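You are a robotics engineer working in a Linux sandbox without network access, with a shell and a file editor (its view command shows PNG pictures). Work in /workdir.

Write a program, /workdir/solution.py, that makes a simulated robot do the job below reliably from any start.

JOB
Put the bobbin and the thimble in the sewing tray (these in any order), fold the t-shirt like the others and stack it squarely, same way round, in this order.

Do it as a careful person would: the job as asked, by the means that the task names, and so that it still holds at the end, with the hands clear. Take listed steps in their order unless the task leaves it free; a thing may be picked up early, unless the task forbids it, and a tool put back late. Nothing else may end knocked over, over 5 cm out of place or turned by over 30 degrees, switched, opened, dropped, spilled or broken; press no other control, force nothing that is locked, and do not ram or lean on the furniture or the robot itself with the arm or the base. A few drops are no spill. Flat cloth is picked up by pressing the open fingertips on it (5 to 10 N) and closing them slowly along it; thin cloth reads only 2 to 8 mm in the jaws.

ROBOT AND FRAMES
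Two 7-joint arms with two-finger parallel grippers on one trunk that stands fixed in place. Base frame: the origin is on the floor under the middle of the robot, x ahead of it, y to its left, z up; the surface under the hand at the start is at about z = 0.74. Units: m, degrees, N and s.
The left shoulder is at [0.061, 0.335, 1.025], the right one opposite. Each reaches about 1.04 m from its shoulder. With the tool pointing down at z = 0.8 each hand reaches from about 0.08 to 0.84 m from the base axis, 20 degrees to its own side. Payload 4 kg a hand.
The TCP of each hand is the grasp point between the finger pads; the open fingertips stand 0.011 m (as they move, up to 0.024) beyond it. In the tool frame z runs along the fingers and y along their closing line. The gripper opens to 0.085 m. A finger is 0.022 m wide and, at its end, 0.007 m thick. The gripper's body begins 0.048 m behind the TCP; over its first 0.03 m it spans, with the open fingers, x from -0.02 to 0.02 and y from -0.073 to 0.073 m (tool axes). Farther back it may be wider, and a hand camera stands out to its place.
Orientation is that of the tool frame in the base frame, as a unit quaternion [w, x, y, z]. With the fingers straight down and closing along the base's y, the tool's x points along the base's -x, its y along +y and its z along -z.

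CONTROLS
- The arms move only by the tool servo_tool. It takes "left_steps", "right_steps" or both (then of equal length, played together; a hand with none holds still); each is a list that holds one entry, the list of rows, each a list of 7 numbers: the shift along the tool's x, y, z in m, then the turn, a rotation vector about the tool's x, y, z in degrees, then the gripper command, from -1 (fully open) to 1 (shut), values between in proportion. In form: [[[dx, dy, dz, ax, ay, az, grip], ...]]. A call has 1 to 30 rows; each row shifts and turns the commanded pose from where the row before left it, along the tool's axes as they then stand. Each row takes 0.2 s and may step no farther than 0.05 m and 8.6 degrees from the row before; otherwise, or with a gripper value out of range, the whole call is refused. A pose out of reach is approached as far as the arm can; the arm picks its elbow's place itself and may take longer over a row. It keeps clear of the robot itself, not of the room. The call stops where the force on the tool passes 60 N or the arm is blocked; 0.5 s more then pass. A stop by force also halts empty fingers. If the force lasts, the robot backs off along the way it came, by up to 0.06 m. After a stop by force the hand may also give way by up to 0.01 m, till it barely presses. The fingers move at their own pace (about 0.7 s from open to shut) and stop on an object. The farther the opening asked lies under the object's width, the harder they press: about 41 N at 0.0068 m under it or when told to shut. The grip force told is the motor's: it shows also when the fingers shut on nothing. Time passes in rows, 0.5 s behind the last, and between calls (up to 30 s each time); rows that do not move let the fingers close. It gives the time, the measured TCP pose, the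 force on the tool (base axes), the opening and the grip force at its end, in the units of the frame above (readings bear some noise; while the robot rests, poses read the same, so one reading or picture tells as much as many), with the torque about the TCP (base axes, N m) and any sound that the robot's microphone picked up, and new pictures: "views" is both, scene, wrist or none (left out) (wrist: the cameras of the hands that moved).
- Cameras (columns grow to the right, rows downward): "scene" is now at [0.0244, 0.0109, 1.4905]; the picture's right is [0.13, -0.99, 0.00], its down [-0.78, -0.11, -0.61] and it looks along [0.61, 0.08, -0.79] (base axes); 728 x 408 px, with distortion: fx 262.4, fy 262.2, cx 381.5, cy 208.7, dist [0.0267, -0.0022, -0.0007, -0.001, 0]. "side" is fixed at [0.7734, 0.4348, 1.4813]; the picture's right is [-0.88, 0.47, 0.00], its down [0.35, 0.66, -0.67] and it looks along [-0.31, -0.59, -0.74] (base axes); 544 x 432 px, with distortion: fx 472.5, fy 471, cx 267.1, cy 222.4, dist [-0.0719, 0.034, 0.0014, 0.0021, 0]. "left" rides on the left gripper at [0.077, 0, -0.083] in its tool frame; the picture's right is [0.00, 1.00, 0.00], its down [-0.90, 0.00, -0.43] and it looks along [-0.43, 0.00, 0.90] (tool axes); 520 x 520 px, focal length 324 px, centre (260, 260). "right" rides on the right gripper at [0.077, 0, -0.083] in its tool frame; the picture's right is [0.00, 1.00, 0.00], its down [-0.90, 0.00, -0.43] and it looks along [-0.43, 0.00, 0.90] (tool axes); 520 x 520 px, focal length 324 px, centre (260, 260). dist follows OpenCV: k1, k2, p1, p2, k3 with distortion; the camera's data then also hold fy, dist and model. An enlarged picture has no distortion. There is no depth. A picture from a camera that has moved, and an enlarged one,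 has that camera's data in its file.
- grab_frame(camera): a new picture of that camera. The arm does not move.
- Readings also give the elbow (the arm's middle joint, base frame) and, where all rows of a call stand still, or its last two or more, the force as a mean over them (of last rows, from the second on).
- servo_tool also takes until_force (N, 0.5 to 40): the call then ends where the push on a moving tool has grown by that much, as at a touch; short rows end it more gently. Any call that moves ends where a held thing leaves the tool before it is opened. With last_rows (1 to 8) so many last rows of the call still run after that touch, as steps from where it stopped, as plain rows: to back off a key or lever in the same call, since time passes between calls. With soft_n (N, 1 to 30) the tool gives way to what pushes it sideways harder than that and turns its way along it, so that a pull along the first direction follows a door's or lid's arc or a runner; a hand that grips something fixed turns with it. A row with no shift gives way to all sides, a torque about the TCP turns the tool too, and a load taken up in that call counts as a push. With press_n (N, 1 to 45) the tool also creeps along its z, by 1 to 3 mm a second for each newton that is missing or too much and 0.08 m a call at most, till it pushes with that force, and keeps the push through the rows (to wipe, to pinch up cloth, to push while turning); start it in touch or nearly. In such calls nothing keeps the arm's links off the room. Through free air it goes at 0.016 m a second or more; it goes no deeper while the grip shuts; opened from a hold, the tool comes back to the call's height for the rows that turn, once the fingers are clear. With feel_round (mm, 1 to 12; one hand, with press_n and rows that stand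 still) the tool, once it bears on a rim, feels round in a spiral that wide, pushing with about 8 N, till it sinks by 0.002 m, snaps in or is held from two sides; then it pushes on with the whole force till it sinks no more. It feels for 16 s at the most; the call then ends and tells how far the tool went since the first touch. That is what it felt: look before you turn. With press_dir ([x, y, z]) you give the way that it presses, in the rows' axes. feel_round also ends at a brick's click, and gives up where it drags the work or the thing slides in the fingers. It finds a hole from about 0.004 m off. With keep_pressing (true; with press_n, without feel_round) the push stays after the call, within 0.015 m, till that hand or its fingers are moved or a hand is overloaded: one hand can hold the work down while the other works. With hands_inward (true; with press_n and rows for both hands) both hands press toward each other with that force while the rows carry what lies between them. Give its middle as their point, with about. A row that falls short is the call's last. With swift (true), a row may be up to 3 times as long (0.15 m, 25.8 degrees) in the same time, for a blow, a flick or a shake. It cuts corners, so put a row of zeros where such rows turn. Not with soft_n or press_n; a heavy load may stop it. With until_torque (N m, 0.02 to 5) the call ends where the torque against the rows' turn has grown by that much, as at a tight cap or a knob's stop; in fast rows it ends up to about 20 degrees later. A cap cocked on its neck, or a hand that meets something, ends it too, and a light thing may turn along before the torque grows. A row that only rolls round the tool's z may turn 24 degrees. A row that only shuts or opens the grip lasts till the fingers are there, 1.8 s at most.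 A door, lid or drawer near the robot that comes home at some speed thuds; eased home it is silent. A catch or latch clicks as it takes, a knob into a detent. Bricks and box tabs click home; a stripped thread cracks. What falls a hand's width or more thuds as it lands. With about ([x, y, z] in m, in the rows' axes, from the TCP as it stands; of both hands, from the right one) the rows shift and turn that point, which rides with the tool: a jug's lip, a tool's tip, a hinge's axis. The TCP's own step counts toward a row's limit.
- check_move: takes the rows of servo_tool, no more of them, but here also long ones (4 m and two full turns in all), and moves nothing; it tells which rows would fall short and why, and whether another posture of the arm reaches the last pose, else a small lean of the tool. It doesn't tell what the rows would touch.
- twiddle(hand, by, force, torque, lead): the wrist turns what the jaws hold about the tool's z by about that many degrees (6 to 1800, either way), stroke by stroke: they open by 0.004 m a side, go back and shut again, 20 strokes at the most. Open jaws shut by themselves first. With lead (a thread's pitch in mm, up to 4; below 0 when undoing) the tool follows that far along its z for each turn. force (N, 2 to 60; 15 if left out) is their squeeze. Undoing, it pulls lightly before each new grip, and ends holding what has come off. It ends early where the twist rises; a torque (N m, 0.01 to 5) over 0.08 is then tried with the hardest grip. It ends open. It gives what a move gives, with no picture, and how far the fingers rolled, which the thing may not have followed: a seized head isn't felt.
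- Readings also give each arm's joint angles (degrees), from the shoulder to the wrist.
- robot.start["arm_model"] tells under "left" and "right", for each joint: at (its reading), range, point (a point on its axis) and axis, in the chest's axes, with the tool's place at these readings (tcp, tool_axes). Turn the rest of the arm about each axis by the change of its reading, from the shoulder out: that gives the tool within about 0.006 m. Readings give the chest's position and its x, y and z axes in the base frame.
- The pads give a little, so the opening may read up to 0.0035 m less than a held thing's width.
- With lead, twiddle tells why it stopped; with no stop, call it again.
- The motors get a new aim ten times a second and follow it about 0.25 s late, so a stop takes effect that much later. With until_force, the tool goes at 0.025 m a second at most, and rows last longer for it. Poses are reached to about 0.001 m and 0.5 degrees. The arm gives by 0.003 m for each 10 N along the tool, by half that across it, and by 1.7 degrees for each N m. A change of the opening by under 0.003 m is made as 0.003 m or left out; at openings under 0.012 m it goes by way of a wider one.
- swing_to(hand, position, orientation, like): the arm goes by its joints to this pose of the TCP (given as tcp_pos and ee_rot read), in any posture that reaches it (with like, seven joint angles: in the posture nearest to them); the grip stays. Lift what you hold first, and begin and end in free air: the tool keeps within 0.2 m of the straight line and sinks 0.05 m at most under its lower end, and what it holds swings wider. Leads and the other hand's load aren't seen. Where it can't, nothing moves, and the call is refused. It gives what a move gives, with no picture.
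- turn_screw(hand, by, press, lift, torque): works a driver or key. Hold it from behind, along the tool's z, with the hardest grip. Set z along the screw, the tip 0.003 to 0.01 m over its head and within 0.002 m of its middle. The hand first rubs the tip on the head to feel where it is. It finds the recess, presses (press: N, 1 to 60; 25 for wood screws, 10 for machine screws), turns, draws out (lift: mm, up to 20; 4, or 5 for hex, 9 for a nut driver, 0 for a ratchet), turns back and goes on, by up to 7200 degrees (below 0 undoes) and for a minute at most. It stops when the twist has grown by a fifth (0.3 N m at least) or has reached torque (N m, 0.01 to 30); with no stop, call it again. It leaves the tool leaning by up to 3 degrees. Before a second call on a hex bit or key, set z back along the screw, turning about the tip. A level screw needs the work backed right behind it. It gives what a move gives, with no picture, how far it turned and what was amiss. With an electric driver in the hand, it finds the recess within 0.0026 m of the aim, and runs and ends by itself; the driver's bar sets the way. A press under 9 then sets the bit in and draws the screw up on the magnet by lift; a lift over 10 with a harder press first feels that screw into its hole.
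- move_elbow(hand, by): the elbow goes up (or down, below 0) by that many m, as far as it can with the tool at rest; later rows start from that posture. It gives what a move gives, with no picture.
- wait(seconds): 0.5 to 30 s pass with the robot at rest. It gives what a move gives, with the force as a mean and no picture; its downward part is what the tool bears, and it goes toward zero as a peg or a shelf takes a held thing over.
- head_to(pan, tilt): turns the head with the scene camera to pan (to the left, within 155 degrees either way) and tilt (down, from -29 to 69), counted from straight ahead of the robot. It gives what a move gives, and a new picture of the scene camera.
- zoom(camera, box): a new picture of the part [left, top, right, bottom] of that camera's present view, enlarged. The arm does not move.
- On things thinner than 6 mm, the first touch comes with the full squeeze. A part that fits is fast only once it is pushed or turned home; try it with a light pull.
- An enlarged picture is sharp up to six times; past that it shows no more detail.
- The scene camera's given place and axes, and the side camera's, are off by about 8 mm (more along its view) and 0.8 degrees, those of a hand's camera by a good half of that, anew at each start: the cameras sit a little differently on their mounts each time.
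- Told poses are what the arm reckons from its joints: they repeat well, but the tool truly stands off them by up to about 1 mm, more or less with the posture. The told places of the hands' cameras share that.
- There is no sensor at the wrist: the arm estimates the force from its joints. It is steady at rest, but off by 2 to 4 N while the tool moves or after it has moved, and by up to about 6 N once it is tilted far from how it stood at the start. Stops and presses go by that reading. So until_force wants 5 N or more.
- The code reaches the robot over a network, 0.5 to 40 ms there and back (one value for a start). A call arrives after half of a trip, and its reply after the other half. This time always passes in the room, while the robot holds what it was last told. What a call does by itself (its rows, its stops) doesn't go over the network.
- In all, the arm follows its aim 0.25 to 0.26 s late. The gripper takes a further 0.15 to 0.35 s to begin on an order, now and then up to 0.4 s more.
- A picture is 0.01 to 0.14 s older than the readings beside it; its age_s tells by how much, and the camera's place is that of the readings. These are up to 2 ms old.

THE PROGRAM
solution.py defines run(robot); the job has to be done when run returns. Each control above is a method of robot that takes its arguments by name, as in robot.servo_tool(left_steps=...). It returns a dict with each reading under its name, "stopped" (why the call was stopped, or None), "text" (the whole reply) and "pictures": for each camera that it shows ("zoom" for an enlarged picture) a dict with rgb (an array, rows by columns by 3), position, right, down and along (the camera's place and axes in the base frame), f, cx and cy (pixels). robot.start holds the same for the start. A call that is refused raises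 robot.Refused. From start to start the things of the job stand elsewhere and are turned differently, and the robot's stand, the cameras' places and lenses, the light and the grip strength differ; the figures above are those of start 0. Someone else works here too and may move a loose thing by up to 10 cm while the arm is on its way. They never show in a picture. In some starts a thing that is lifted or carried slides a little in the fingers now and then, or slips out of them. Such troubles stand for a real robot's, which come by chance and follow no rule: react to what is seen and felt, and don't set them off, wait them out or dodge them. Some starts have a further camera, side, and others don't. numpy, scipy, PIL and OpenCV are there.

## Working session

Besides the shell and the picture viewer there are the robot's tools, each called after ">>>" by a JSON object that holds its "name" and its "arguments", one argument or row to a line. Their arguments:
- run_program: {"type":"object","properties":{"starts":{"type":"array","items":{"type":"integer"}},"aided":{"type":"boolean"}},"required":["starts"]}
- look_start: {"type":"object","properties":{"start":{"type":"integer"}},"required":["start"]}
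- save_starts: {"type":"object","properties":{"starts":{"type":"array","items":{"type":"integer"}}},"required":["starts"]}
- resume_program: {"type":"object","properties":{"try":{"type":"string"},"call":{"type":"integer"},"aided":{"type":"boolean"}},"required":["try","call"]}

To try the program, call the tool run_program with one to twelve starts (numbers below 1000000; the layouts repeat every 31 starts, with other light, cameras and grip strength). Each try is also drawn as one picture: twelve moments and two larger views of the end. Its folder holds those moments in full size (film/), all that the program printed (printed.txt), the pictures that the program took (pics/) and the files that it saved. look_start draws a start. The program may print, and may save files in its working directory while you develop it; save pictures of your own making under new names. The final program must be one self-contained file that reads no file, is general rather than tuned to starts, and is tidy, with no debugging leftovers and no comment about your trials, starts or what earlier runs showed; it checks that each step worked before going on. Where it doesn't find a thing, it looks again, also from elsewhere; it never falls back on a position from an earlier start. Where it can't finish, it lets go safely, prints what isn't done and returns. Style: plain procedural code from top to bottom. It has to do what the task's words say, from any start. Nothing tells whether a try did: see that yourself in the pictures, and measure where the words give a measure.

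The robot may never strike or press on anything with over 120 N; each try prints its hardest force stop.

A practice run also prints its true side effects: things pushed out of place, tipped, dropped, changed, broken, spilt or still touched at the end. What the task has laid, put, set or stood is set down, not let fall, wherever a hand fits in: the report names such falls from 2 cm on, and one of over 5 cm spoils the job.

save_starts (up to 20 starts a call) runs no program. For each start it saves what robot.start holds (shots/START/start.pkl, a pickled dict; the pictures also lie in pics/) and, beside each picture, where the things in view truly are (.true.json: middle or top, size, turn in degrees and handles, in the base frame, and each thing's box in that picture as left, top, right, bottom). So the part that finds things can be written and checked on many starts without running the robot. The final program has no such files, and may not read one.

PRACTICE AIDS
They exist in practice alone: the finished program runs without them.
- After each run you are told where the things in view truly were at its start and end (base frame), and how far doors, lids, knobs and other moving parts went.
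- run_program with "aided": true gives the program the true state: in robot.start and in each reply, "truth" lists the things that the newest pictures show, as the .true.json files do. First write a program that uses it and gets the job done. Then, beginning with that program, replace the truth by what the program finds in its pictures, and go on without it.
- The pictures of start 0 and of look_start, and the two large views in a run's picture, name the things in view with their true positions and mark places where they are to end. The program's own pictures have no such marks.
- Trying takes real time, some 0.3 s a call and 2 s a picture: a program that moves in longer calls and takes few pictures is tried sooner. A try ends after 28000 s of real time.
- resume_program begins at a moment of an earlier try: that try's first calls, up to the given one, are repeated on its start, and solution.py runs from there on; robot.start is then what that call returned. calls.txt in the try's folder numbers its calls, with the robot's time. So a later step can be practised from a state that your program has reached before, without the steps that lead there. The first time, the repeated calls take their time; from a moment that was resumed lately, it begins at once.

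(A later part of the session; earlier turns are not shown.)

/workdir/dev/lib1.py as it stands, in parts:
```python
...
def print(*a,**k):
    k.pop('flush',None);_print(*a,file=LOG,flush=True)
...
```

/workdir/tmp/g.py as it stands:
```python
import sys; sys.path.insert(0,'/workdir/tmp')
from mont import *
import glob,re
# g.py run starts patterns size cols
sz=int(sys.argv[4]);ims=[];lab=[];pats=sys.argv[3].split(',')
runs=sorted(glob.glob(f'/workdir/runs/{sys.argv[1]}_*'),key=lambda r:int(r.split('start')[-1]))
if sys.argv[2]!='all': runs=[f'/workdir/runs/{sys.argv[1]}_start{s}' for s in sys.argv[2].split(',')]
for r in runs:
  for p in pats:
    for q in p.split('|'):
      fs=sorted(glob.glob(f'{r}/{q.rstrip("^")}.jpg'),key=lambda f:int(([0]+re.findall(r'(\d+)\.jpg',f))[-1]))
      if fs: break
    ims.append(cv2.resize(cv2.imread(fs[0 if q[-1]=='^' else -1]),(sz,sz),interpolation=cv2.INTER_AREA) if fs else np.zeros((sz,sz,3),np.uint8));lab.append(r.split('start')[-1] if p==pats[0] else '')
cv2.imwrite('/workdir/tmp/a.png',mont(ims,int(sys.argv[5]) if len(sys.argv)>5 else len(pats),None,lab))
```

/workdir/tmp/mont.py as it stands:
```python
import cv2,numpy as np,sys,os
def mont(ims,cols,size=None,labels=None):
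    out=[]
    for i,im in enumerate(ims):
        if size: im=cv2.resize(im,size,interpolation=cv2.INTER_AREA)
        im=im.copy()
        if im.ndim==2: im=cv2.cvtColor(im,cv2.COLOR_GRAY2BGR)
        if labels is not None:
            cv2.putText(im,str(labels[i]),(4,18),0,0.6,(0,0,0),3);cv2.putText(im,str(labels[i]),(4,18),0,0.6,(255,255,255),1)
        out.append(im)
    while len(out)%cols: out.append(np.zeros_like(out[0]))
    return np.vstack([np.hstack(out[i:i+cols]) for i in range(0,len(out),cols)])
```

```bash
cd /workdir; awk '$1>=255 && $1<=345' runs/043_start0/log.txt | grep -E "tight|refus|STOP|pinch" | cut -c1-330; sed -E 's/\[ +/[/g; s/ +/ /g' runs/043_start0/joints.txt | awk '$1>=250 && $1<=330' | cut -c1-220; grep -lE "refused|tight" runs/04[13]_*/log.txt
```

```text
255 tight travel 0.06085 0.012 ((right [ -6.   5.  -0. 101.   0.  73.   0.]) (left [66. 68. 13. 28. 13. 82. 86.]) (right [ 44.  41.  26.  90.  24.  39. -62.]))
289 refused left [-17.2   5.2   3.  101.5  -0.2  73.3   0.4] [65.693 68.021 12.994 27.598 12.931 81.599 86.146] it found no way there; nothing moved
292 refused left [24.1 36.6  7.8 64.5  6.3 77.5 43.1] [65.693 68.021 12.994 27.598 12.931 81.599 86.146] it found no way there; nothing moved
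294 refused left [44.4 52.2  8.7 46.2 11.1 79.5 63.8] [65.693 68.021 12.994 27.598 12.931 81.599 86.146] it found no way there; nothing moved
299 refused right [ -0.5   5.3   5.8 101.4  -0.7  73.5   1.5] [ 44.21   41.182  25.665  89.561  24.319  39.409 -61.935] it found no way there; nothing moved
299 refused right [ -0.5   5.3   5.8 101.4  -0.7  73.5   1.5] [ 21.855  23.241  15.732  95.48   11.81   56.455 -30.217] it found no way there; nothing moved
299 refused right [ -0.5   5.3   5.8 101.4  -0.7  73.5   1.5] [ 10.677  14.27   10.766  98.44    5.555  64.977 -14.359] it found no way there; nothing moved
305 refused right [ 50.5  18.5  67.3 100.8 -13.3  69.2   9.6] [ 21.855  23.241  15.732  95.48   11.81   56.455 -30.217] it found no way there; nothing moved
312 refused right [ 50.2  22.   66.8 100.1 -13.3  67.9   7.9] [ 44.21   41.182  25.665  89.561  24.319  39.409 -61.935] it found no way there; nothing moved
312 refused right [ 50.2  22.   66.8 100.1 -13.3  67.9   7.9] [ 47.205  31.591  46.232  94.83    5.51   53.655 -27.017] it found no way there; nothing moved
316 refused right [ 50.2  22.1  66.9 100.  -13.4  68.    7.5] [ 44.21   41.182  25.665  89.561  24.319  39.409 -61.935] it found no way there; nothing moved
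343 tight travel 0.05283 0.012 ((right [ -6.   5.  -0. 101.   0.  73.   0.]) (left [ 61.  66.   8.  28.  10.  81. 104.]) (right [18. 44.  4. 67.  6. 65. -6.]))
250.7 [-17. 5. 3. 102. -0. 73. 0.] [0.38 0.445 1.044] [1. -0. -1.] 0.0596 [-6. 28. -6. 78. -20. 79. 104.] [0.541 -0.226 1.024] [-1. -1. -2.] 0.0851 
251.6 [-17. 5. 3. 102. -0. 73. 0.] [0.38 0.445 1.044] [1. -0. -1.] 0.0596 [-6. 28. -6. 78. -20. 79. 104.] [0.541 -0.226 1.024] [-1. -1. -2.] 0.0851 
254.2 [-17. 5. 3. 102. -0. 73. 0.] [0.38 0.445 1.044] [1. 0. -0.] 0.0596 [33. 32. 1. 62. 0. 86. 67.] [0.509 -0.041 1.049] [-1. -2. -2.] 0.0851 
254.9 [-17. 5. 3. 102. -0. 73. 0.] [0.38 0.445 1.044] [0. 0. -0.] 0.0596 [33. 32. 1. 62. 0. 86. 67.] [0.509 -0.042 1.049] [-0. -2. -2.] 0.0851 
289.0 [-17. 5. 3. 102. -0. 73. 0.] [0.38 0.445 1.044] [0. 1. -0.] 0.0596 [-0. 5. 6. 102. -1. 74. 1.] [0.398 -0.361 1.044] [1. -2. -1.] 0.0851 
291.9 [24. 37. 8. 64. 6. 78. 43.] [0.612 0.189 0.998] [-1. 2. -0.] 0.0596 [-0. 5. 6. 101. -1. 74. 1.] [0.398 -0.361 1.044] [0. -1. -1.] 0.0851 
293.7 [44. 52. 9. 46. 11. 80. 64.] [0.613 -0.031 0.942] [0. -0. -1.] 0.0596 [-0. 5. 6. 101. -1. 74. 2.] [0.398 -0.362 1.044] [-0. -2. 0.] 0.0851 
298.8 [59. 64. 5. 31. 18. 82. 79.] [0.539 -0.201 0.89 ] [1. -0. 0.] 0.0596 [-0. 5. 6. 101. -1. 74. 2.] [0.399 -0.362 1.044] [-1. -1. 1.] 0.0851 
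304.8 [59. 64. 5. 31. 18. 82. 79.] [0.539 -0.201 0.891] [0. -0. -1.] 0.0596 [50. 18. 67. 101. -13. 69. 10.] [0.446 -0.359 1.018] [-1. -2. -0.] 0.0851 
311.3 [59. 64. 5. 32. 18. 82. 79.] [0.539 -0.201 0.89 ] [1. 1. -2.] 0.0596 [50. 22. 67. 100. -13. 68. 8.] [0.458 -0.361 1.008] [-1. -4. 0.] 0.0851 
312.1 [59. 64. 5. 32. 18. 82. 79.] [0.539 -0.201 0.89 ] [1. 1. -2.] 0.0596 [50. 22. 67. 100. -13. 68. 8.] [0.458 -0.361 1.008] [-1. -4. 0.] 0.0851 
315.4 [59. 64. 5. 32. 18. 82. 79.] [0.539 -0.201 0.891] [1. 1. -1.] 0.0596 [50. 22. 67. 100. -13. 68. 8.] [0.458 -0.361 1.008] [-1. -3. 1.] 0.0851 
316.1 [59. 64. 5. 32. 18. 82. 79.] [0.539 -0.201 0.891] [2. 1. -1.] 0.0596 [50. 22. 67. 100. -13. 68. 8.] [0.458 -0.361 1.008] [-1. -3. 1.] 0.0851 
319.4 [59. 64. 5. 31. 18. 82. 79.] [0.539 -0.201 0.891] [0. -1. -2.] 0.0596 [52. 26. 67. 99. -12. 66. 4.] [0.477 -0.361 1. ] [-1. -2. -1.] 0.0851 
320.2 [59. 64. 5. 31. 18. 82. 79.] [0.539 -0.201 0.891] [0. -1. -2.] 0.0596 [52. 26. 67. 99. -12. 66. 4.] [0.477 -0.361 1. ] [-1. -2. -1.] 0.0851 
320.9 [59. 64. 5. 31. 18. 82. 79.] [0.539 -0.201 0.89 ] [0. -1. -2.] 0.0596 [52. 26. 67. 99. -12. 66. 4.] [0.477 -0.361 1. ] [-1. -2. -1.] 0.0851 
322.8 [59. 64. 5. 31. 18. 82. 79.] [0.539 -0.201 0.891] [0. -2. -1.] 0.0296 [52. 26. 67. 99. -12. 65. 4.] [0.477 -0.361 1. ] [-1. -1. -0.] 0.0303 
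323.5 [58. 65. 4. 31. 18. 82. 82.] [0.536 -0.206 0.881] [-0. -0. -0.] 0.0296 [52. 26. 67. 99. -12. 65. 4.] [0.477 -0.361 1. ] [-1. -1. -0.] 0.0303 
324.6 [58. 65. 4. 31. 18. 82. 82.] [0.536 -0.206 0.881] [-1. -0. -1.] 0.0196 [52. 26. 67. 99. -12. 65. 4.] [0.477 -0.361 1. ] [-1. -1. -0.] 0.0204 
325.4 [58. 65. 4. 30. 18. 83. 83.] [0.536 -0.206 0.889] [0. -2. -0.] 0.0196 [52. 24. 68. 97. -11. 69. 3.] [0.477 -0.361 1.02 ] [1. -1. -1.] 0.0204 
326.7 [58. 65. 4. 30. 18. 83. 83.] [0.536 -0.206 0.889] [0. -2. -0.] 0.0596 [52. 24. 68. 97. -11. 69. 3.] [0.477 -0.361 1.02 ] [1. -1. -0.] 0.0603 
runs/041_start0/log.txt
runs/041_start2/log.txt
runs/041_start9/log.txt
runs/043_start0/log.txt
runs/043_start16/log.txt
runs/043_start9/log.txt
```

```bash
cd /workdir; cat > tmp/strip.py <<'E'
import sys,glob,re,cv2,numpy as np
# widths of the strip relative to the collar's middle
for d in sorted(glob.glob(f'/workdir/runs/{sys.argv[1]}_start*'),key=lambda r:int(r.split('start')[-1])):
    f=glob.glob(d+'/side1_*.jpg')
    if not f: continue
    im=cv2.imread(f[-1]).astype(np.float32);a=float(re.findall(r' side1 \(\(\[.*?\] (\S+)\)',open(d+'/log.txt').read())[-1])
    m=(np.log(cv2.GaussianBlur(im[...,1],(0,0),1)+8)-np.log(cv2.GaussianBlur(im[...,0],(0,0),1)+8)>0.68).astype(np.uint8)
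    m=cv2.morphologyEx(cv2.morphologyEx(m,cv2.MORPH_CLOSE,np.ones((5,5))),cv2.MORPH_OPEN,np.ones((3,3)))
    o=max(cv2.findContours(m,0,1)[0],key=lambda c:cv2.pointPolygonTest(c,(240,240),True))[:,0]
    p=np.c_[240-o[:,1],240-o[:,0]]/1000;r=np.radians(a);u=p@[np.cos(r),np.sin(r)];v=p@[np.sin(r),-np.cos(r)]
    top=u.max();tips=[v[k][u[k].argsort()[-8:]].mean() for k in(v<-0.01,v>0.01)];c=np.mean(tips)
    W=[(v[abs(u-top+x)<0.004].min()-c,v[abs(u-top+x)<0.004].max()-c) for x in(0.3,0.24,0.18,0.12,0.06)]
    print('%4s'%d.split('start')[-1],'tips %.0f'%((tips[1]-tips[0])*1000),'near',(-np.array(W)[:,0]*1000).round().astype(int),'far',(np.array(W)[:,1]*1000).round().astype(int))
E
python3 tmp/strip.py 043; python3 tmp/strip.py 041 | grep -E "^ +(2|3|11) "; python3 tmp/g.py 043 0,1,4,6,7,8,9,5,13,15,16,17 'side1H_*,endH' 160 8
```

```text
   0 tips 84 near [60 64 70 70 66] far [84 86 75 68 67]
   1 tips 91 near [68 70 69 70 68] far [74 75 78 75 74]
   4 tips 81 near [63 66 67 65 65] far [68 73 76 72 73]
   5 tips 84 near [74 75 72 69 63] far [68 78 80 76 68]
   6 tips 84 near [73 75 74 72 69] far [62 63 76 73 75]
   7 tips 83 near [52 62 62 65 64] far [73 86 90 77 75]
   8 tips 84 near [54 61 63 66 64] far [75 82 80 76 75]
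   9 tips 84 near [48 54 56 59 56] far [64 79 88 83 78]
  13 tips 84 near [60 63 66 67 66] far [74 83 82 80 80]
  15 tips 85 near [79 78 77 75 73] far [67 79 74 70 74]
  16 tips 84 near [63 66 67 67 64] far [78 84 75 73 74]
  17 tips 87 near [71 71 73 74 75] far [71 87 85 80 78]
   2 tips 86 near [85 89 92 94 90] far [70 74 74 68 69]
   3 tips 83 near [84 89 92 91 88] far [70 75 76 70 70]
  11 tips 86 near [88 91 91 91 89] far [70 74 74 68 67]
```

View /workdir/tmp/a.png

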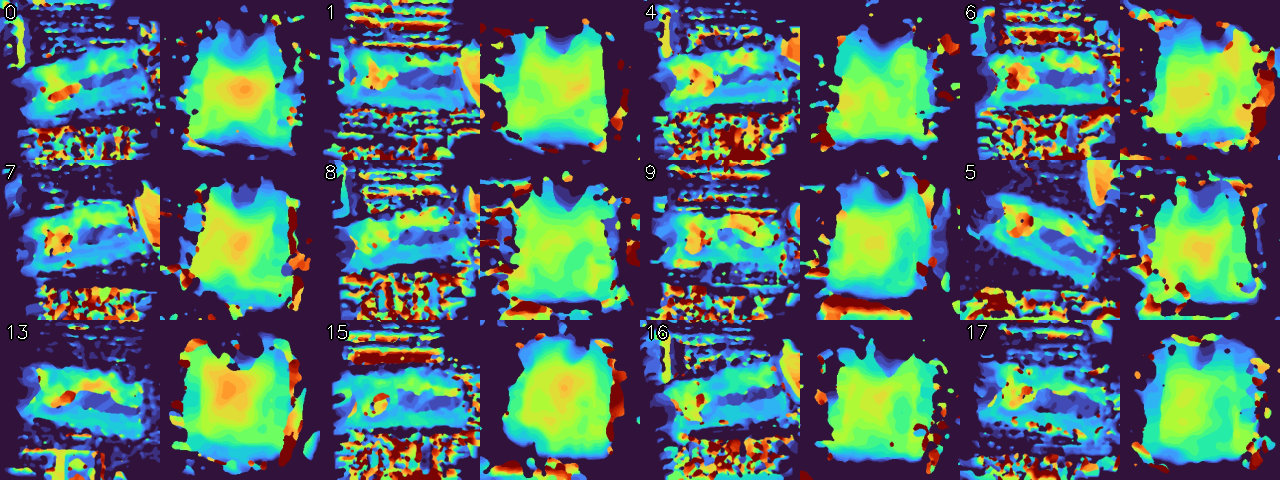

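```bash
cd /workdir; ls; cat build.sh; wc -l src/*.py dev/*.py; cat src/a_base.py
```

```text
__pycache__
build.sh
bx.sh
dev
dry.sh
dry2.sh
pics
runs
shots
solution.py
src
src_029
src_034
src_035
src_036
src_041
src_old
start0
tmp
#!/bin/sh
cd /workdir
cat src/a_base.py src/b_sight.py src/c_scene.py src/d_parts.py src/e_shirt.py src/e_zfold.py src/f_run.py dev/hooks.py dev/var.py > solution.py
   474 src/a_base.py
   165 src/b_sight.py
   235 src/c_scene.py
   134 src/d_parts.py
   325 src/e_shirt.py
   314 src/e_zfold.py
    43 src/f_run.py
    44 dev/e1.py
    39 dev/e2.py
    55 dev/e3.py
    33 dev/e3a.py
    82 dev/e4.py
    58 dev/e5.py
    47 dev/exp.py
    97 dev/hooks.py
    36 dev/k1.py
   107 dev/lib0.py
    38 dev/lib1.py
    40 dev/lib2.py
     3 dev/var.py
   149 dev/x0.py
    36 dev/xrun.py
  2554 total
import itertools

import numpy as np
import cv2
from scipy import ndimage
from scipy.optimize import least_squares
from scipy.spatial import cKDTree
from scipy.spatial.transform import Rotation

HANDS = ("left", "right")
TABLE_Z = 0.74
TIP = 0.024                  # shut fingertips beyond the TCP
WRIST = 0.31                 # wrist joint behind the TCP
ARM_REACH = 0.729            # from the shoulder to the wrist joint
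TRUNK = 0.05                 # radius that the arms keep out of
UNSAFE = 1000.0              # the cost of a way that is not safe
STRAIGHT_DOWN = np.diag([-1.0, 1.0, -1.0])

state = {}


class GiveUp(Exception):
    """A step failed and there is no way left to put it right."""


# ---------------------------------------------------------------- geometry

def heading(degrees):
    a = np.radians(degrees)
    return np.stack([np.cos(a), np.sin(a)], -1)


def bearing(v):
    v = np.asarray(v)
    return np.degrees(np.arctan2(v[..., 1], v[..., 0]))


def wrap(degrees, period=360.0):
    return (degrees + period / 2) % period - period / 2


def norm(v):
    return np.linalg.norm(v, axis=-1)


def at_height(xy, height):
    """The point that far above the table."""
    xy = np.asarray(xy, float)
    return np.concatenate([xy[..., :2], np.broadcast_to(TABLE_Z + np.asarray(height, float), xy.shape[:-1])[..., None]], -1)


def turn(vector):
    """Rotation matrices from rotation vectors (radians)."""
    vector = np.asarray(vector, float)
    return Rotation.from_rotvec(vector.reshape(-1, 3)).as_matrix().reshape(vector.shape[:-1] + (3, 3))


def turn_of(matrix):
    return Rotation.from_matrix(matrix.reshape(-1, 3, 3)).as_rotvec().reshape(matrix.shape[:-2] + (3,))


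def tool_axes(yaw, lean=(0.0, 0.0)):
    """Fingers down, turned by yaw, then tipped by the level vector lean (degrees) toward where it points."""
    yaw, lean = np.radians(yaw), np.radians(lean)
    tilt = np.stack([lean[..., 1], -lean[..., 0], 0 * lean[..., 0]], -1)
    return turn(tilt) @ turn(np.multiply.outer(yaw, [0.0, 0.0, 1.0])) @ STRAIGHT_DOWN


def grip_for(opening):
    return float(np.clip(1 - 2 * opening / 0.085, -1, 1))


def tip_beyond_tcp(opening):
    return float(np.sqrt(0.05713 ** 2 - (opening / 2 - 0.0049) ** 2)) - 0.0325


# ---------------------------------------------------------------- arm model

def chain(hand, joints):
    """Joint points, joint axes, TCP and tool axes for an array of joint readings."""
    model = state["model"][hand]
    angles = np.radians(joints - model["at"])
    rot = np.broadcast_to(np.eye(3), angles.shape[:-1] + (3, 3))
    shift = np.zeros(angles.shape[:-1] + (3,)) + state["chest"]
    points, axes = [], []
    for i in range(7):
        point, axis = model["point"][i], model["axis"][i]
        points.append(rot @ point + shift)
        axes.append(rot @ axis)
        k = np.cross(np.eye(3), axis)
        a = angles[..., i, None, None]
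        rot = rot @ (np.eye(3) + np.sin(a) * k + (1 - np.cos(a)) * (k @ k))
        shift = points[-1] - rot @ point
    return np.stack(points, -2), np.stack(axes, -2), rot @ model["tcp"] + shift, rot @ model["tool_axes"].T


def follow(hand, joints, places, axes):
    """The joints along ways of poses (way, step, ...), moving as little as they can, as the arm does."""
    q = np.broadcast_to(joints, (len(places), 7)).astype(float)
    track = []
    for step in range(places.shape[1]):
        for _ in range(2):
            points, directions, tcp, rot = chain(hand, q)
            jacobian = np.concatenate([np.cross(directions, tcp[:, None] - points), directions], -1)
            off = axes[:, step] @ rot.transpose(0, 2, 1)
            twist = np.stack([off[:, 2, 1] - off[:, 1, 2], off[:, 0, 2] - off[:, 2, 0], off[:, 1, 0] - off[:, 0, 1]], -1)
            error = np.concatenate([places[:, step] - tcp, twist / 2], -1)
            weights = np.linalg.solve(jacobian.transpose(0, 2, 1) @ jacobian + 1e-4 * np.eye(6), error[..., None])
            q = q + np.clip(np.degrees(jacobian @ weights)[..., 0], -25, 25)
        track.append(q)
    return np.stack(track, 1)


# A "spot" is a hand's pose as six numbers: the shut fingertips' x, y, z, then yaw and lean as in tool_axes.

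def spot(xy, height, yaw, lean=(0.0, 0.0)):
    return np.array([xy[0], xy[1], TABLE_Z + height, yaw, lean[0], lean[1]], float)


def poses_of(spots):
    axes = tool_axes(spots[..., 3], spots[..., 4:6])
    return spots[..., :3] - TIP * axes[..., 2], axes


def between(a, b, steps):
    """Even steps from a (left out) to b; a and b may be arrays of spots."""
    share = np.arange(1, steps + 1)[:, None] / steps
    return a[..., None, :] + (b - a)[..., None, :] * share


# Balls round the gripper, its camera and the wrist: x, y, z in the tool frame and radius.
HAND_BALLS = np.array([[0, 0, 0.008, 0.016], [0, 0.022, -0.04, 0.026], [0, -0.022, -0.04, 0.026],
                       [0, 0.028, -0.082, 0.032], [0, -0.028, -0.082, 0.032], [0.08, 0, -0.095, 0.026],
                       [-0.05, 0, -0.11, 0.027], [0.058, 0, -0.17, 0.032],
                       [0, 0, -0.13, 0.047], [0, 0, -0.19, 0.048], [0, 0, -0.25, 0.048], [0, 0, -0.31, 0.056]])
ARM_RADII = np.array([0.05, 0.05, 0.052, 0.072, 0.06, 0.055, 0.052])
RADII = np.concatenate([HAND_BALLS[:, 3], ARM_RADII])
BERTHS = RADII + 0.009 * (np.arange(len(RADII)) > 10)       # the robot keeps its arms farther apart than its hands


def balls(hand, joints):
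    """The middles of the balls that wrap the arm; their sizes are RADII."""
    points, _, tcp, rot = chain(hand, joints)
    shoulder, elbow, wrist = points[..., 1, :], points[..., 3, :], points[..., 5, :]
    arm = [wrist + (elbow - wrist) * k for k in (0.25, 0.5, 0.75, 1.0)]
    arm += [elbow + (shoulder - elbow) * k for k in (0.2, 0.4, 0.6)]
    return np.concatenate([tcp[..., None, :] + HAND_BALLS[:, :3] @ np.swapaxes(rot, -1, -2), np.stack(arm, -2)], -2)


def margins(hand, joints, spots):
    """The room kept along ways of spots (way, step, 6) by the reach, each joint and the arm's bulk, in cm or in
    steps of 4 degrees, below 0 where the way is not safe. Also gives the joints along the ways."""
    places, axes = poses_of(spots)
    stretch = places - WRIST * axes[..., 2] - state["chest"] - state["model"][hand]["point"][1]
    length = norm(stretch)[..., None]
    track = follow(hand, joints, places - stretch * np.maximum(1 - ARM_REACH / length, 0), axes)
    low, high = state["model"][hand]["range"].T
    spare = np.minimum(track - low - [10, 10, 10, 0, 10, 8, 12], high - track - [10, 10, 10, 3, 10, 8, 12]) / 4
    spare[..., 5] = np.minimum(spare[..., 5], (track[..., 5] - 14) / 4)
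    return np.concatenate([(ARM_REACH - length) * 100, spare, room_gap(balls(hand, track)) * 100], -1), track


def room_gap(middles):
    """The least gaps between an arm's balls and the trunk, the table top, the walls and the tall things on the table."""
    gaps = [(norm(middles[..., :2]) - RADII - TRUNK).min(-1), (middles[..., 1:, 2] - TABLE_Z - RADII[1:]).min(-1) * 4]
    for normal, offset in state["walls"]:
        gaps.append((middles[..., :2] @ normal - offset - RADII - state["doubt"]).min(-1))
    if "clutter" in state:
        corner, cell, distances = state["clutter"]
        cells = np.moveaxis((middles[..., 1:, :] - corner) / cell, -1, 0)
        gaps.append((ndimage.map_coordinates(distances, cells, order=1, mode="nearest") - RADII[1:]).min(-1) * 2)
    return np.stack(gaps, -1)


def arms_gap(left_joints, right_joints):
    """The gap between each ball of either arm and the other arm."""
    a, b = balls("left", left_joints), balls("right", right_joints)
    squares = (a * a).sum(-1)[..., :, None] + (b * b).sum(-1)[..., None, :] - 2 * a @ np.swapaxes(b, -1, -2)
    gaps = np.sqrt(np.maximum(squares, 0)) - BERTHS[:, None] - BERTHS
    return np.concatenate([gaps.min(-1), gaps.min(-2)], -1)


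def safety(ways, joints):
    """All margins (way, step, figure) of ways {hand: (way, step, 6)} played together from these joints; a hand with
    joints but no way holds still. Also gives the joints along the ways."""
    figures, tracks = [], {hand: q[None, None] for hand, q in joints.items()}
    for hand in ways:
        margin, tracks[hand] = margins(hand, joints[hand], ways[hand])
        figures.append(margin)
    if len(tracks) == 2:
        figures.append(arms_gap(tracks["left"], tracks["right"]) * 100)
    return np.concatenate(figures, -1), tracks


def legs_of(corners, step, angle):
    """Into how many steps each leg between the corners (hand, corner, 6) has to be cut."""
    legs = np.diff(corners, axis=1)
    roll, tip = abs(legs[..., 3]), norm(legs[..., 4:6])
    turning = np.hypot(roll, tip) + 0.25 * np.minimum(roll, tip)
    return np.maximum(np.ceil(np.maximum(norm(legs[..., :3]) / step, turning / angle).max(0) - 1e-6), 1).astype(int)


def cut(corners, counts):
    return np.concatenate([between(corners[..., i, :], corners[..., i + 1, :], n) for i, n in enumerate(counts)], -2)


# A "key" is a spot and three more numbers that tell how readily it gives, in degrees: in yaw, in lean across the
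# closing line and in lean along it.
FREE, LOOSE, STEADY, FIRM, PINCH = (60, 40, 40), (30, 35, 35), (12, 35, 35), (12, 20, 15), (10, 22, 2.5)


def key(xy, height, yaw, give, lean=(0.0, 0.0)):
    return np.r_[spot(xy, height, yaw, lean), give]


def bend(keys, others):
    """Bends the keys {hand: (key, 9)} as little as it takes to make the way through them safe, with the other hands
    at the given joints. Gives the cost, the bent spots and the joints at the first of them."""
    hands = list(keys)
    given = np.array([keys[hand] for hand in hands])
    slack, shape = given[..., 6:], given[..., 6:].shape
    openers = [easy_pose(hand, keys[hand][0]) for hand in hands]
    joints = {**others, **{hand: opener[1] for hand, opener in zip(hands, openers)}}
    corners = np.concatenate([[opener[0][None] for opener in openers], given[..., :6]], 1)
    counts = np.r_[4, legs_of(corners[:, 1:], 0.07, 22.0)]

    def trial(changes):
        turned = changes.reshape((-1,) + shape) * slack
        bent = np.repeat(corners[None], len(turned), 0)
        bent[:, :, 1:, 3] += turned[..., 0]
        yaw = bent[:, :, 1:, 3]
        bent[:, :, 1:, 4:6] += turned[..., 1:2] * heading(yaw) + turned[..., 2:3] * heading(yaw + 90)
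        bent[:, :, 0, 3] = bent[:, :, 1, 3]
        ways = cut(bent, counts)
        figures, tracks = safety({hand: ways[:, i] for i, hand in enumerate(hands)}, joints)
        figures = figures[:, 3:].reshape(len(figures), -1)
        misses = [changes, 0.4 * np.diff(turned, axis=2).reshape(len(turned), -1) / 20, 1.5 * np.minimum(figures - 1.0, 0)]
        return np.concatenate(misses, 1), figures.min(1), bent, tracks

    size = int(np.prod(shape))
    changes, shares = np.zeros(size), np.array([0, 0.03, 0.1, 0.25, 0.5, 0.75, 1.0])[:, None]
    misses, least, bent, tracks = trial(changes[None])
    best = 0
    for _ in range(20 if misses.any() else 0):
        probes = trial(changes + np.vstack([np.zeros(size), 0.02 * np.eye(size)]))[0]
        slopes = (probes[1:] - probes[0]) / 0.02
        step = np.linalg.solve(slopes @ slopes.T + 0.5 * np.eye(size), -slopes @ probes[0])
        step *= min(1.0, 35 / max(abs(step * slack.ravel()).max(), 1e-9))
        misses, least, bent, tracks = trial(changes + shares * step)
        costs = (misses ** 2).sum(1)
        best = int(np.argmin(costs))
        changes = changes + shares[best] * step
        if costs[best] > 0.98 * costs[0]:
            break
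    cost = (misses[best] ** 2).sum() + (UNSAFE if least[best] < 0 else 0)
    return cost, dict(zip(hands, bent[best, :, 1:])), {hand: tracks[hand][best, 3] for hand in hands}


def plan(options):
    """The cheapest safe way among the options {hand: [(cost, keys)]}, each also tried with the hand turned half
    round; a hand with none rests. Gives the cost, the spots, the first joints and which option each hand took."""
    others = {hand: state["rest"][hand][1] for hand in HANDS if hand not in options}
    alone = []
    for hand, choices in options.items():
        found = []
        for number, (cost, keys) in enumerate(choices):
            keys = np.array(keys)
            rolls = keys[:, 3] - middle_yaw(hand, keys)
            half_turns = sorted(range(-720, 721, 180), key=lambda more: abs(rolls + more).max())
            for more in half_turns[:1 + (abs(rolls + half_turns[1]).max() < 175)]:
                turned = keys + more * np.eye(9)[3]
                result = bend({hand: turned}, others)
                found.append((cost + result[0], cost, turned, number, result))
        alone.append(sorted(found, key=lambda choice: choice[0]))
    best = None
    for choices in sorted(itertools.product(*alone), key=lambda choices: sum(choice[0] for choice in choices))[:6]:
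        if best and best[0] < sum(choice[0] for choice in choices) + 1.0:
            break
        cost, spots, joints = choices[0][4] if others else bend({h: c[2] for h, c in zip(options, choices)}, others)
        cost += sum(choice[1] for choice in choices)
        if not best or cost < best[0]:
            best = cost, spots, joints, {hand: choice[3] for hand, choice in zip(options, choices)}
    return best


# ---------------------------------------------------------------- motion

def note(reply):
    state["now"] = reply
    trace_note(reply)  #D
    return reply


def joints_of(hand):
    return np.array(state["now"][hand + "_joint angles"], float)


def opening(hand):
    return state["now"][hand + "_opening"]


def pose(hand):
    w, x, y, z = state["now"][hand + "_ee_rot"]
    return np.array(state["now"][hand + "_tcp_pos"], float), Rotation.from_quat([x, y, z, w]).as_matrix()


def shoulder(hand):
    return state["chest"][:2] + state["model"][hand]["point"][0][:2]


def middle_yaw(hand, xy):
    """The yaw at which the wrist's roll is in the middle of its range."""
    return bearing(np.asarray(xy)[..., :2] - shoulder(hand)) + (180 if hand == "left" else -180)


def here(hand):
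    place, axes = pose(hand)
    along = axes[:, 2]
    lean = np.degrees(np.arccos(np.clip(-along[2], -1, 1))) * along[:2] / max(norm(along[:2]), 1e-9)
    yaw = bearing(-(tool_axes(0.0, lean) @ STRAIGHT_DOWN).T @ axes[:, 0])
    tip = place + TIP * along
    guess = middle_yaw(hand, tip) + joints_of(hand)[6] * (-1 if hand == "left" else 1)
    return np.array([*tip, guess + wrap(yaw - guess), *lean])


def easy_pose(hand, where):
    """A spot well within reach on the way to this one, and about the joints for it with the elbow up."""
    side = 1 if hand == "right" else -1
    az = bearing(where[:2] - shoulder(hand))
    joints = np.array([side * az, 20, 0, 90, 0, 70, side * (where[3] - middle_yaw(hand, where))])
    return spot(shoulder(hand) + 0.48 * heading(az), 0.2, where[3]), joints


def elbow_up(hand, where):
    """The joints that hold the hand at this spot with the elbow up."""
    first, joints = easy_pose(hand, where)
    return margins(hand, joints, between(first, where, 6)[None])[1][0, -1]


def play(robot, ways, **options):
    """Runs the ways {hand: (places, axes)}, with each hand's grip as last set. Gives why they ended early, or None."""
    count, done = len(next(iter(ways.values()))[0]), 0
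    for _ in range(count // 30 + 4):
        steps = {}
        for hand, (places, turns) in ways.items():
            place, axes = pose(hand)
            places, turns = np.vstack([place, places[done:done + 30]]), np.concatenate([axes[None], turns[done:done + 30]])
            shift = np.einsum("nji,nj->ni", turns[:-1], np.diff(places, axis=0))
            twist = np.degrees(turn_of(turns[:-1].transpose(0, 2, 1) @ turns[1:]))
            share = np.minimum(0.0495 / np.maximum(norm(shift), 1e-9), 1), np.minimum(8.5 / np.maximum(norm(twist), 1e-9), 1)
            rows = np.c_[shift * share[0][:, None], twist * share[1][:, None], np.full(len(shift), state["grip"][hand])]
            steps[hand + "_steps"] = [rows.tolist()]
        given = {name: value for name, value in options.items() if name != "views" or done + 30 >= count}
        stopped = note(robot.servo_tool(**steps, **given))["stopped"]
        if stopped and not ("left the tool" in stopped and min(state["grip"][hand] for hand in ways) < 0.9):
            return stopped
        done += 30 if not stopped else int(np.argmin(sum(norm(way[0][done:done + 30] - pose(hand)[0]) for hand, way in ways.items())))
        if done >= count:
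            return None
    return stopped


def hold_still(robot, openings, rows=1, **options):
    """Rows that only set the fingers of these hands; an opening of 0 shuts them."""
    for hand, width in openings.items():
        state["grip"][hand] = grip_for(width)
    steps = {hand + "_steps": [[[0, 0, 0, 0, 0, 0, state["grip"][hand]]] * rows] for hand in openings}
    return note(robot.servo_tool(**steps, **options))


def glide(robot, goals, step=0.044, **options):
    """Straight legs through the goals {hand: spots}. Gives why the arms stopped short, or None."""
    corners = np.array([np.vstack([here(hand), goal]) for hand, goal in goals.items()])
    ways = cut(corners, legs_of(corners, step, 8.0))
    return play(robot, {hand: poses_of(way) for hand, way in zip(goals, ways)}, **options)


def touch_down(robot, hand, where, step, force):
    """Lowers the hand toward the spot till it touches. The force reading jumps at times, so a touch well above
    the spot must be felt again."""
    for _ in range(4):
        before = here(hand)[2]
        glide(robot, {hand: [where]}, step, until_force=force)
        if here(hand)[2] < where[2] + 0.008 or before - here(hand)[2] < 0.002:
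            return


def stretch_of(spots, first, last=None):
    return {hand: way[first:last] for hand, way in spots.items()}


def raised(where, by):
    return where + by * np.eye(len(where))[2]


def drawn_back(where, by):
    """The spot that far back along the fingers."""
    return where - by * np.r_[tool_axes(where[3], where[4:6])[:, 2], np.zeros(len(where) - 3)]


def swing(robot, hand, joints, where=None, splits=2):
    """One swing by the joints; where the robot finds no way, in halves and at last by rows."""
    place, axes = chain(hand, joints)[2:] if where is None else poses_of(where)
    x, y, z, w = Rotation.from_matrix(axes).as_quat()
    try:
        return not note(robot.swing_to(hand=hand, position=place.tolist(), orientation=[w, x, y, z], like=joints.tolist()))["stopped"]
    except robot.Refused as e:
        trace("refused", hand, joints_of(hand), joints, str(e))  #D
        if splits:
            return swing(robot, hand, (joints + joints_of(hand)) / 2, None, splits - 1) and swing(robot, hand, joints, where, splits - 1)
        way = between(joints_of(hand), joints, int(abs(joints - joints_of(hand)).sum() / 3) + 1)
        return not play(robot, {hand: chain(hand, way)[2:]})


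def swings_between(hand, joints, end):
    """The joints to swing through from these joints {hand: joints} to end, with the arm lifted at either end where
    that keeps it clearer. Gives their cost, the room that they keep and the joints."""
    start, lift, options = joints[hand], np.eye(7)[1], []
    lack = min(room_gap(balls(hand, start[None]))[:, 1:].min(), 0)
    for first, last in ((0, 0), (0, 14), (14, 0), (14, 14), (0, 26), (26, 0), (26, 26)):
        stops = [start - first * lift] * (first > 0) + [end - last * lift] * (last > 0) + [end]
        way = {**joints, hand: cut(np.array([start] + stops), [16] * len(stops))[1:-2]}
        gaps = room_gap(balls(hand, way[hand]))
        room = min(gaps[:, 1:].min() - lack, 0.012)
        apart = min(arms_gap(way["left"], way["right"]).min(), gaps[:, 0].min(), 0.012)
        options.append((0.003 * len(stops) + 3 * (0.012 - room) + 0.012 - apart, room, stops))
        if min(room, apart) > (0.0 if lack else 0.01):
            break
    return min(options, key=lambda option: option[0])


def travel(robot, goals):
    """Swings empty hands to the goals {hand: (spot, joints)} and a hand with none to its rest, by way of the rests
    where the way is not clear. A swing keeps clear of the robot by itself, but not of the room."""
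    goals = {**state["rest"], **goals}
    for attempt in range(3):
        plans = []
        for resting in ([], ["left"], ["right"], ["left", "right"], ["right", "left"])[3 * min(attempt, 1):]:
            for order in (HANDS, HANDS[::-1]):
                joints, swings, total, least = {hand: joints_of(hand) for hand in HANDS}, [], 0.0, 1.0
                for hand, (where, end) in [(h, state["rest"][h]) for h in resting] + [(h, goals[h]) for h in order]:
                    if abs(end - joints[hand]).max() > 1.5:
                        cost, room, stops = swings_between(hand, joints, end)
                        swings += [(hand, stop, None) for stop in stops[:-1]] + [(hand, end, where)]
                        joints[hand], total, least = end, total + cost, min(least, room)
                plans.append((total, least, swings))
            if min(plan[0] for plan in plans) < 0.013:
                break
        total, least, swings = min(plans, key=lambda plan: plan[0])
        if total > 0.03: trace("tight travel", total, least, [(h, e.round()) for h, e, w in swings])  #D
        if least > -0.03 and all(swing(robot, *one) for one in swings):
            return
        for hand in HANDS:
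            glide(robot, {hand: [drawn_back(here(hand), 0.04)]})
    raise GiveUp("the arms found no clear way")


def set_out(robot, route):
    """Brings the hands to the first spots of a planned route and gives its spots."""
    cost, spots, joints, _ = route
    if cost >= UNSAFE:
        raise GiveUp("the work is out of the arms' safe reach")
    travel(robot, {hand: (spots[hand][0], joints[hand]) for hand in spots})
    return spots


def begin(robot):
    start = note(robot.start)
    state["chest"] = np.array(start["chest position"], float)
    state["model"] = {hand: {key: np.array(value, float) for key, value in start["arm_model"][hand].items()} for hand in HANDS}
    for model in state["model"].values():
        model["axis"] /= norm(model["axis"])[:, None]
    state["grip"] = {hand: -1.0 for hand in HANDS}
    state["walls"], state["doubt"], state["mount"], state["casts"] = [], 0.03, {}, {}
```

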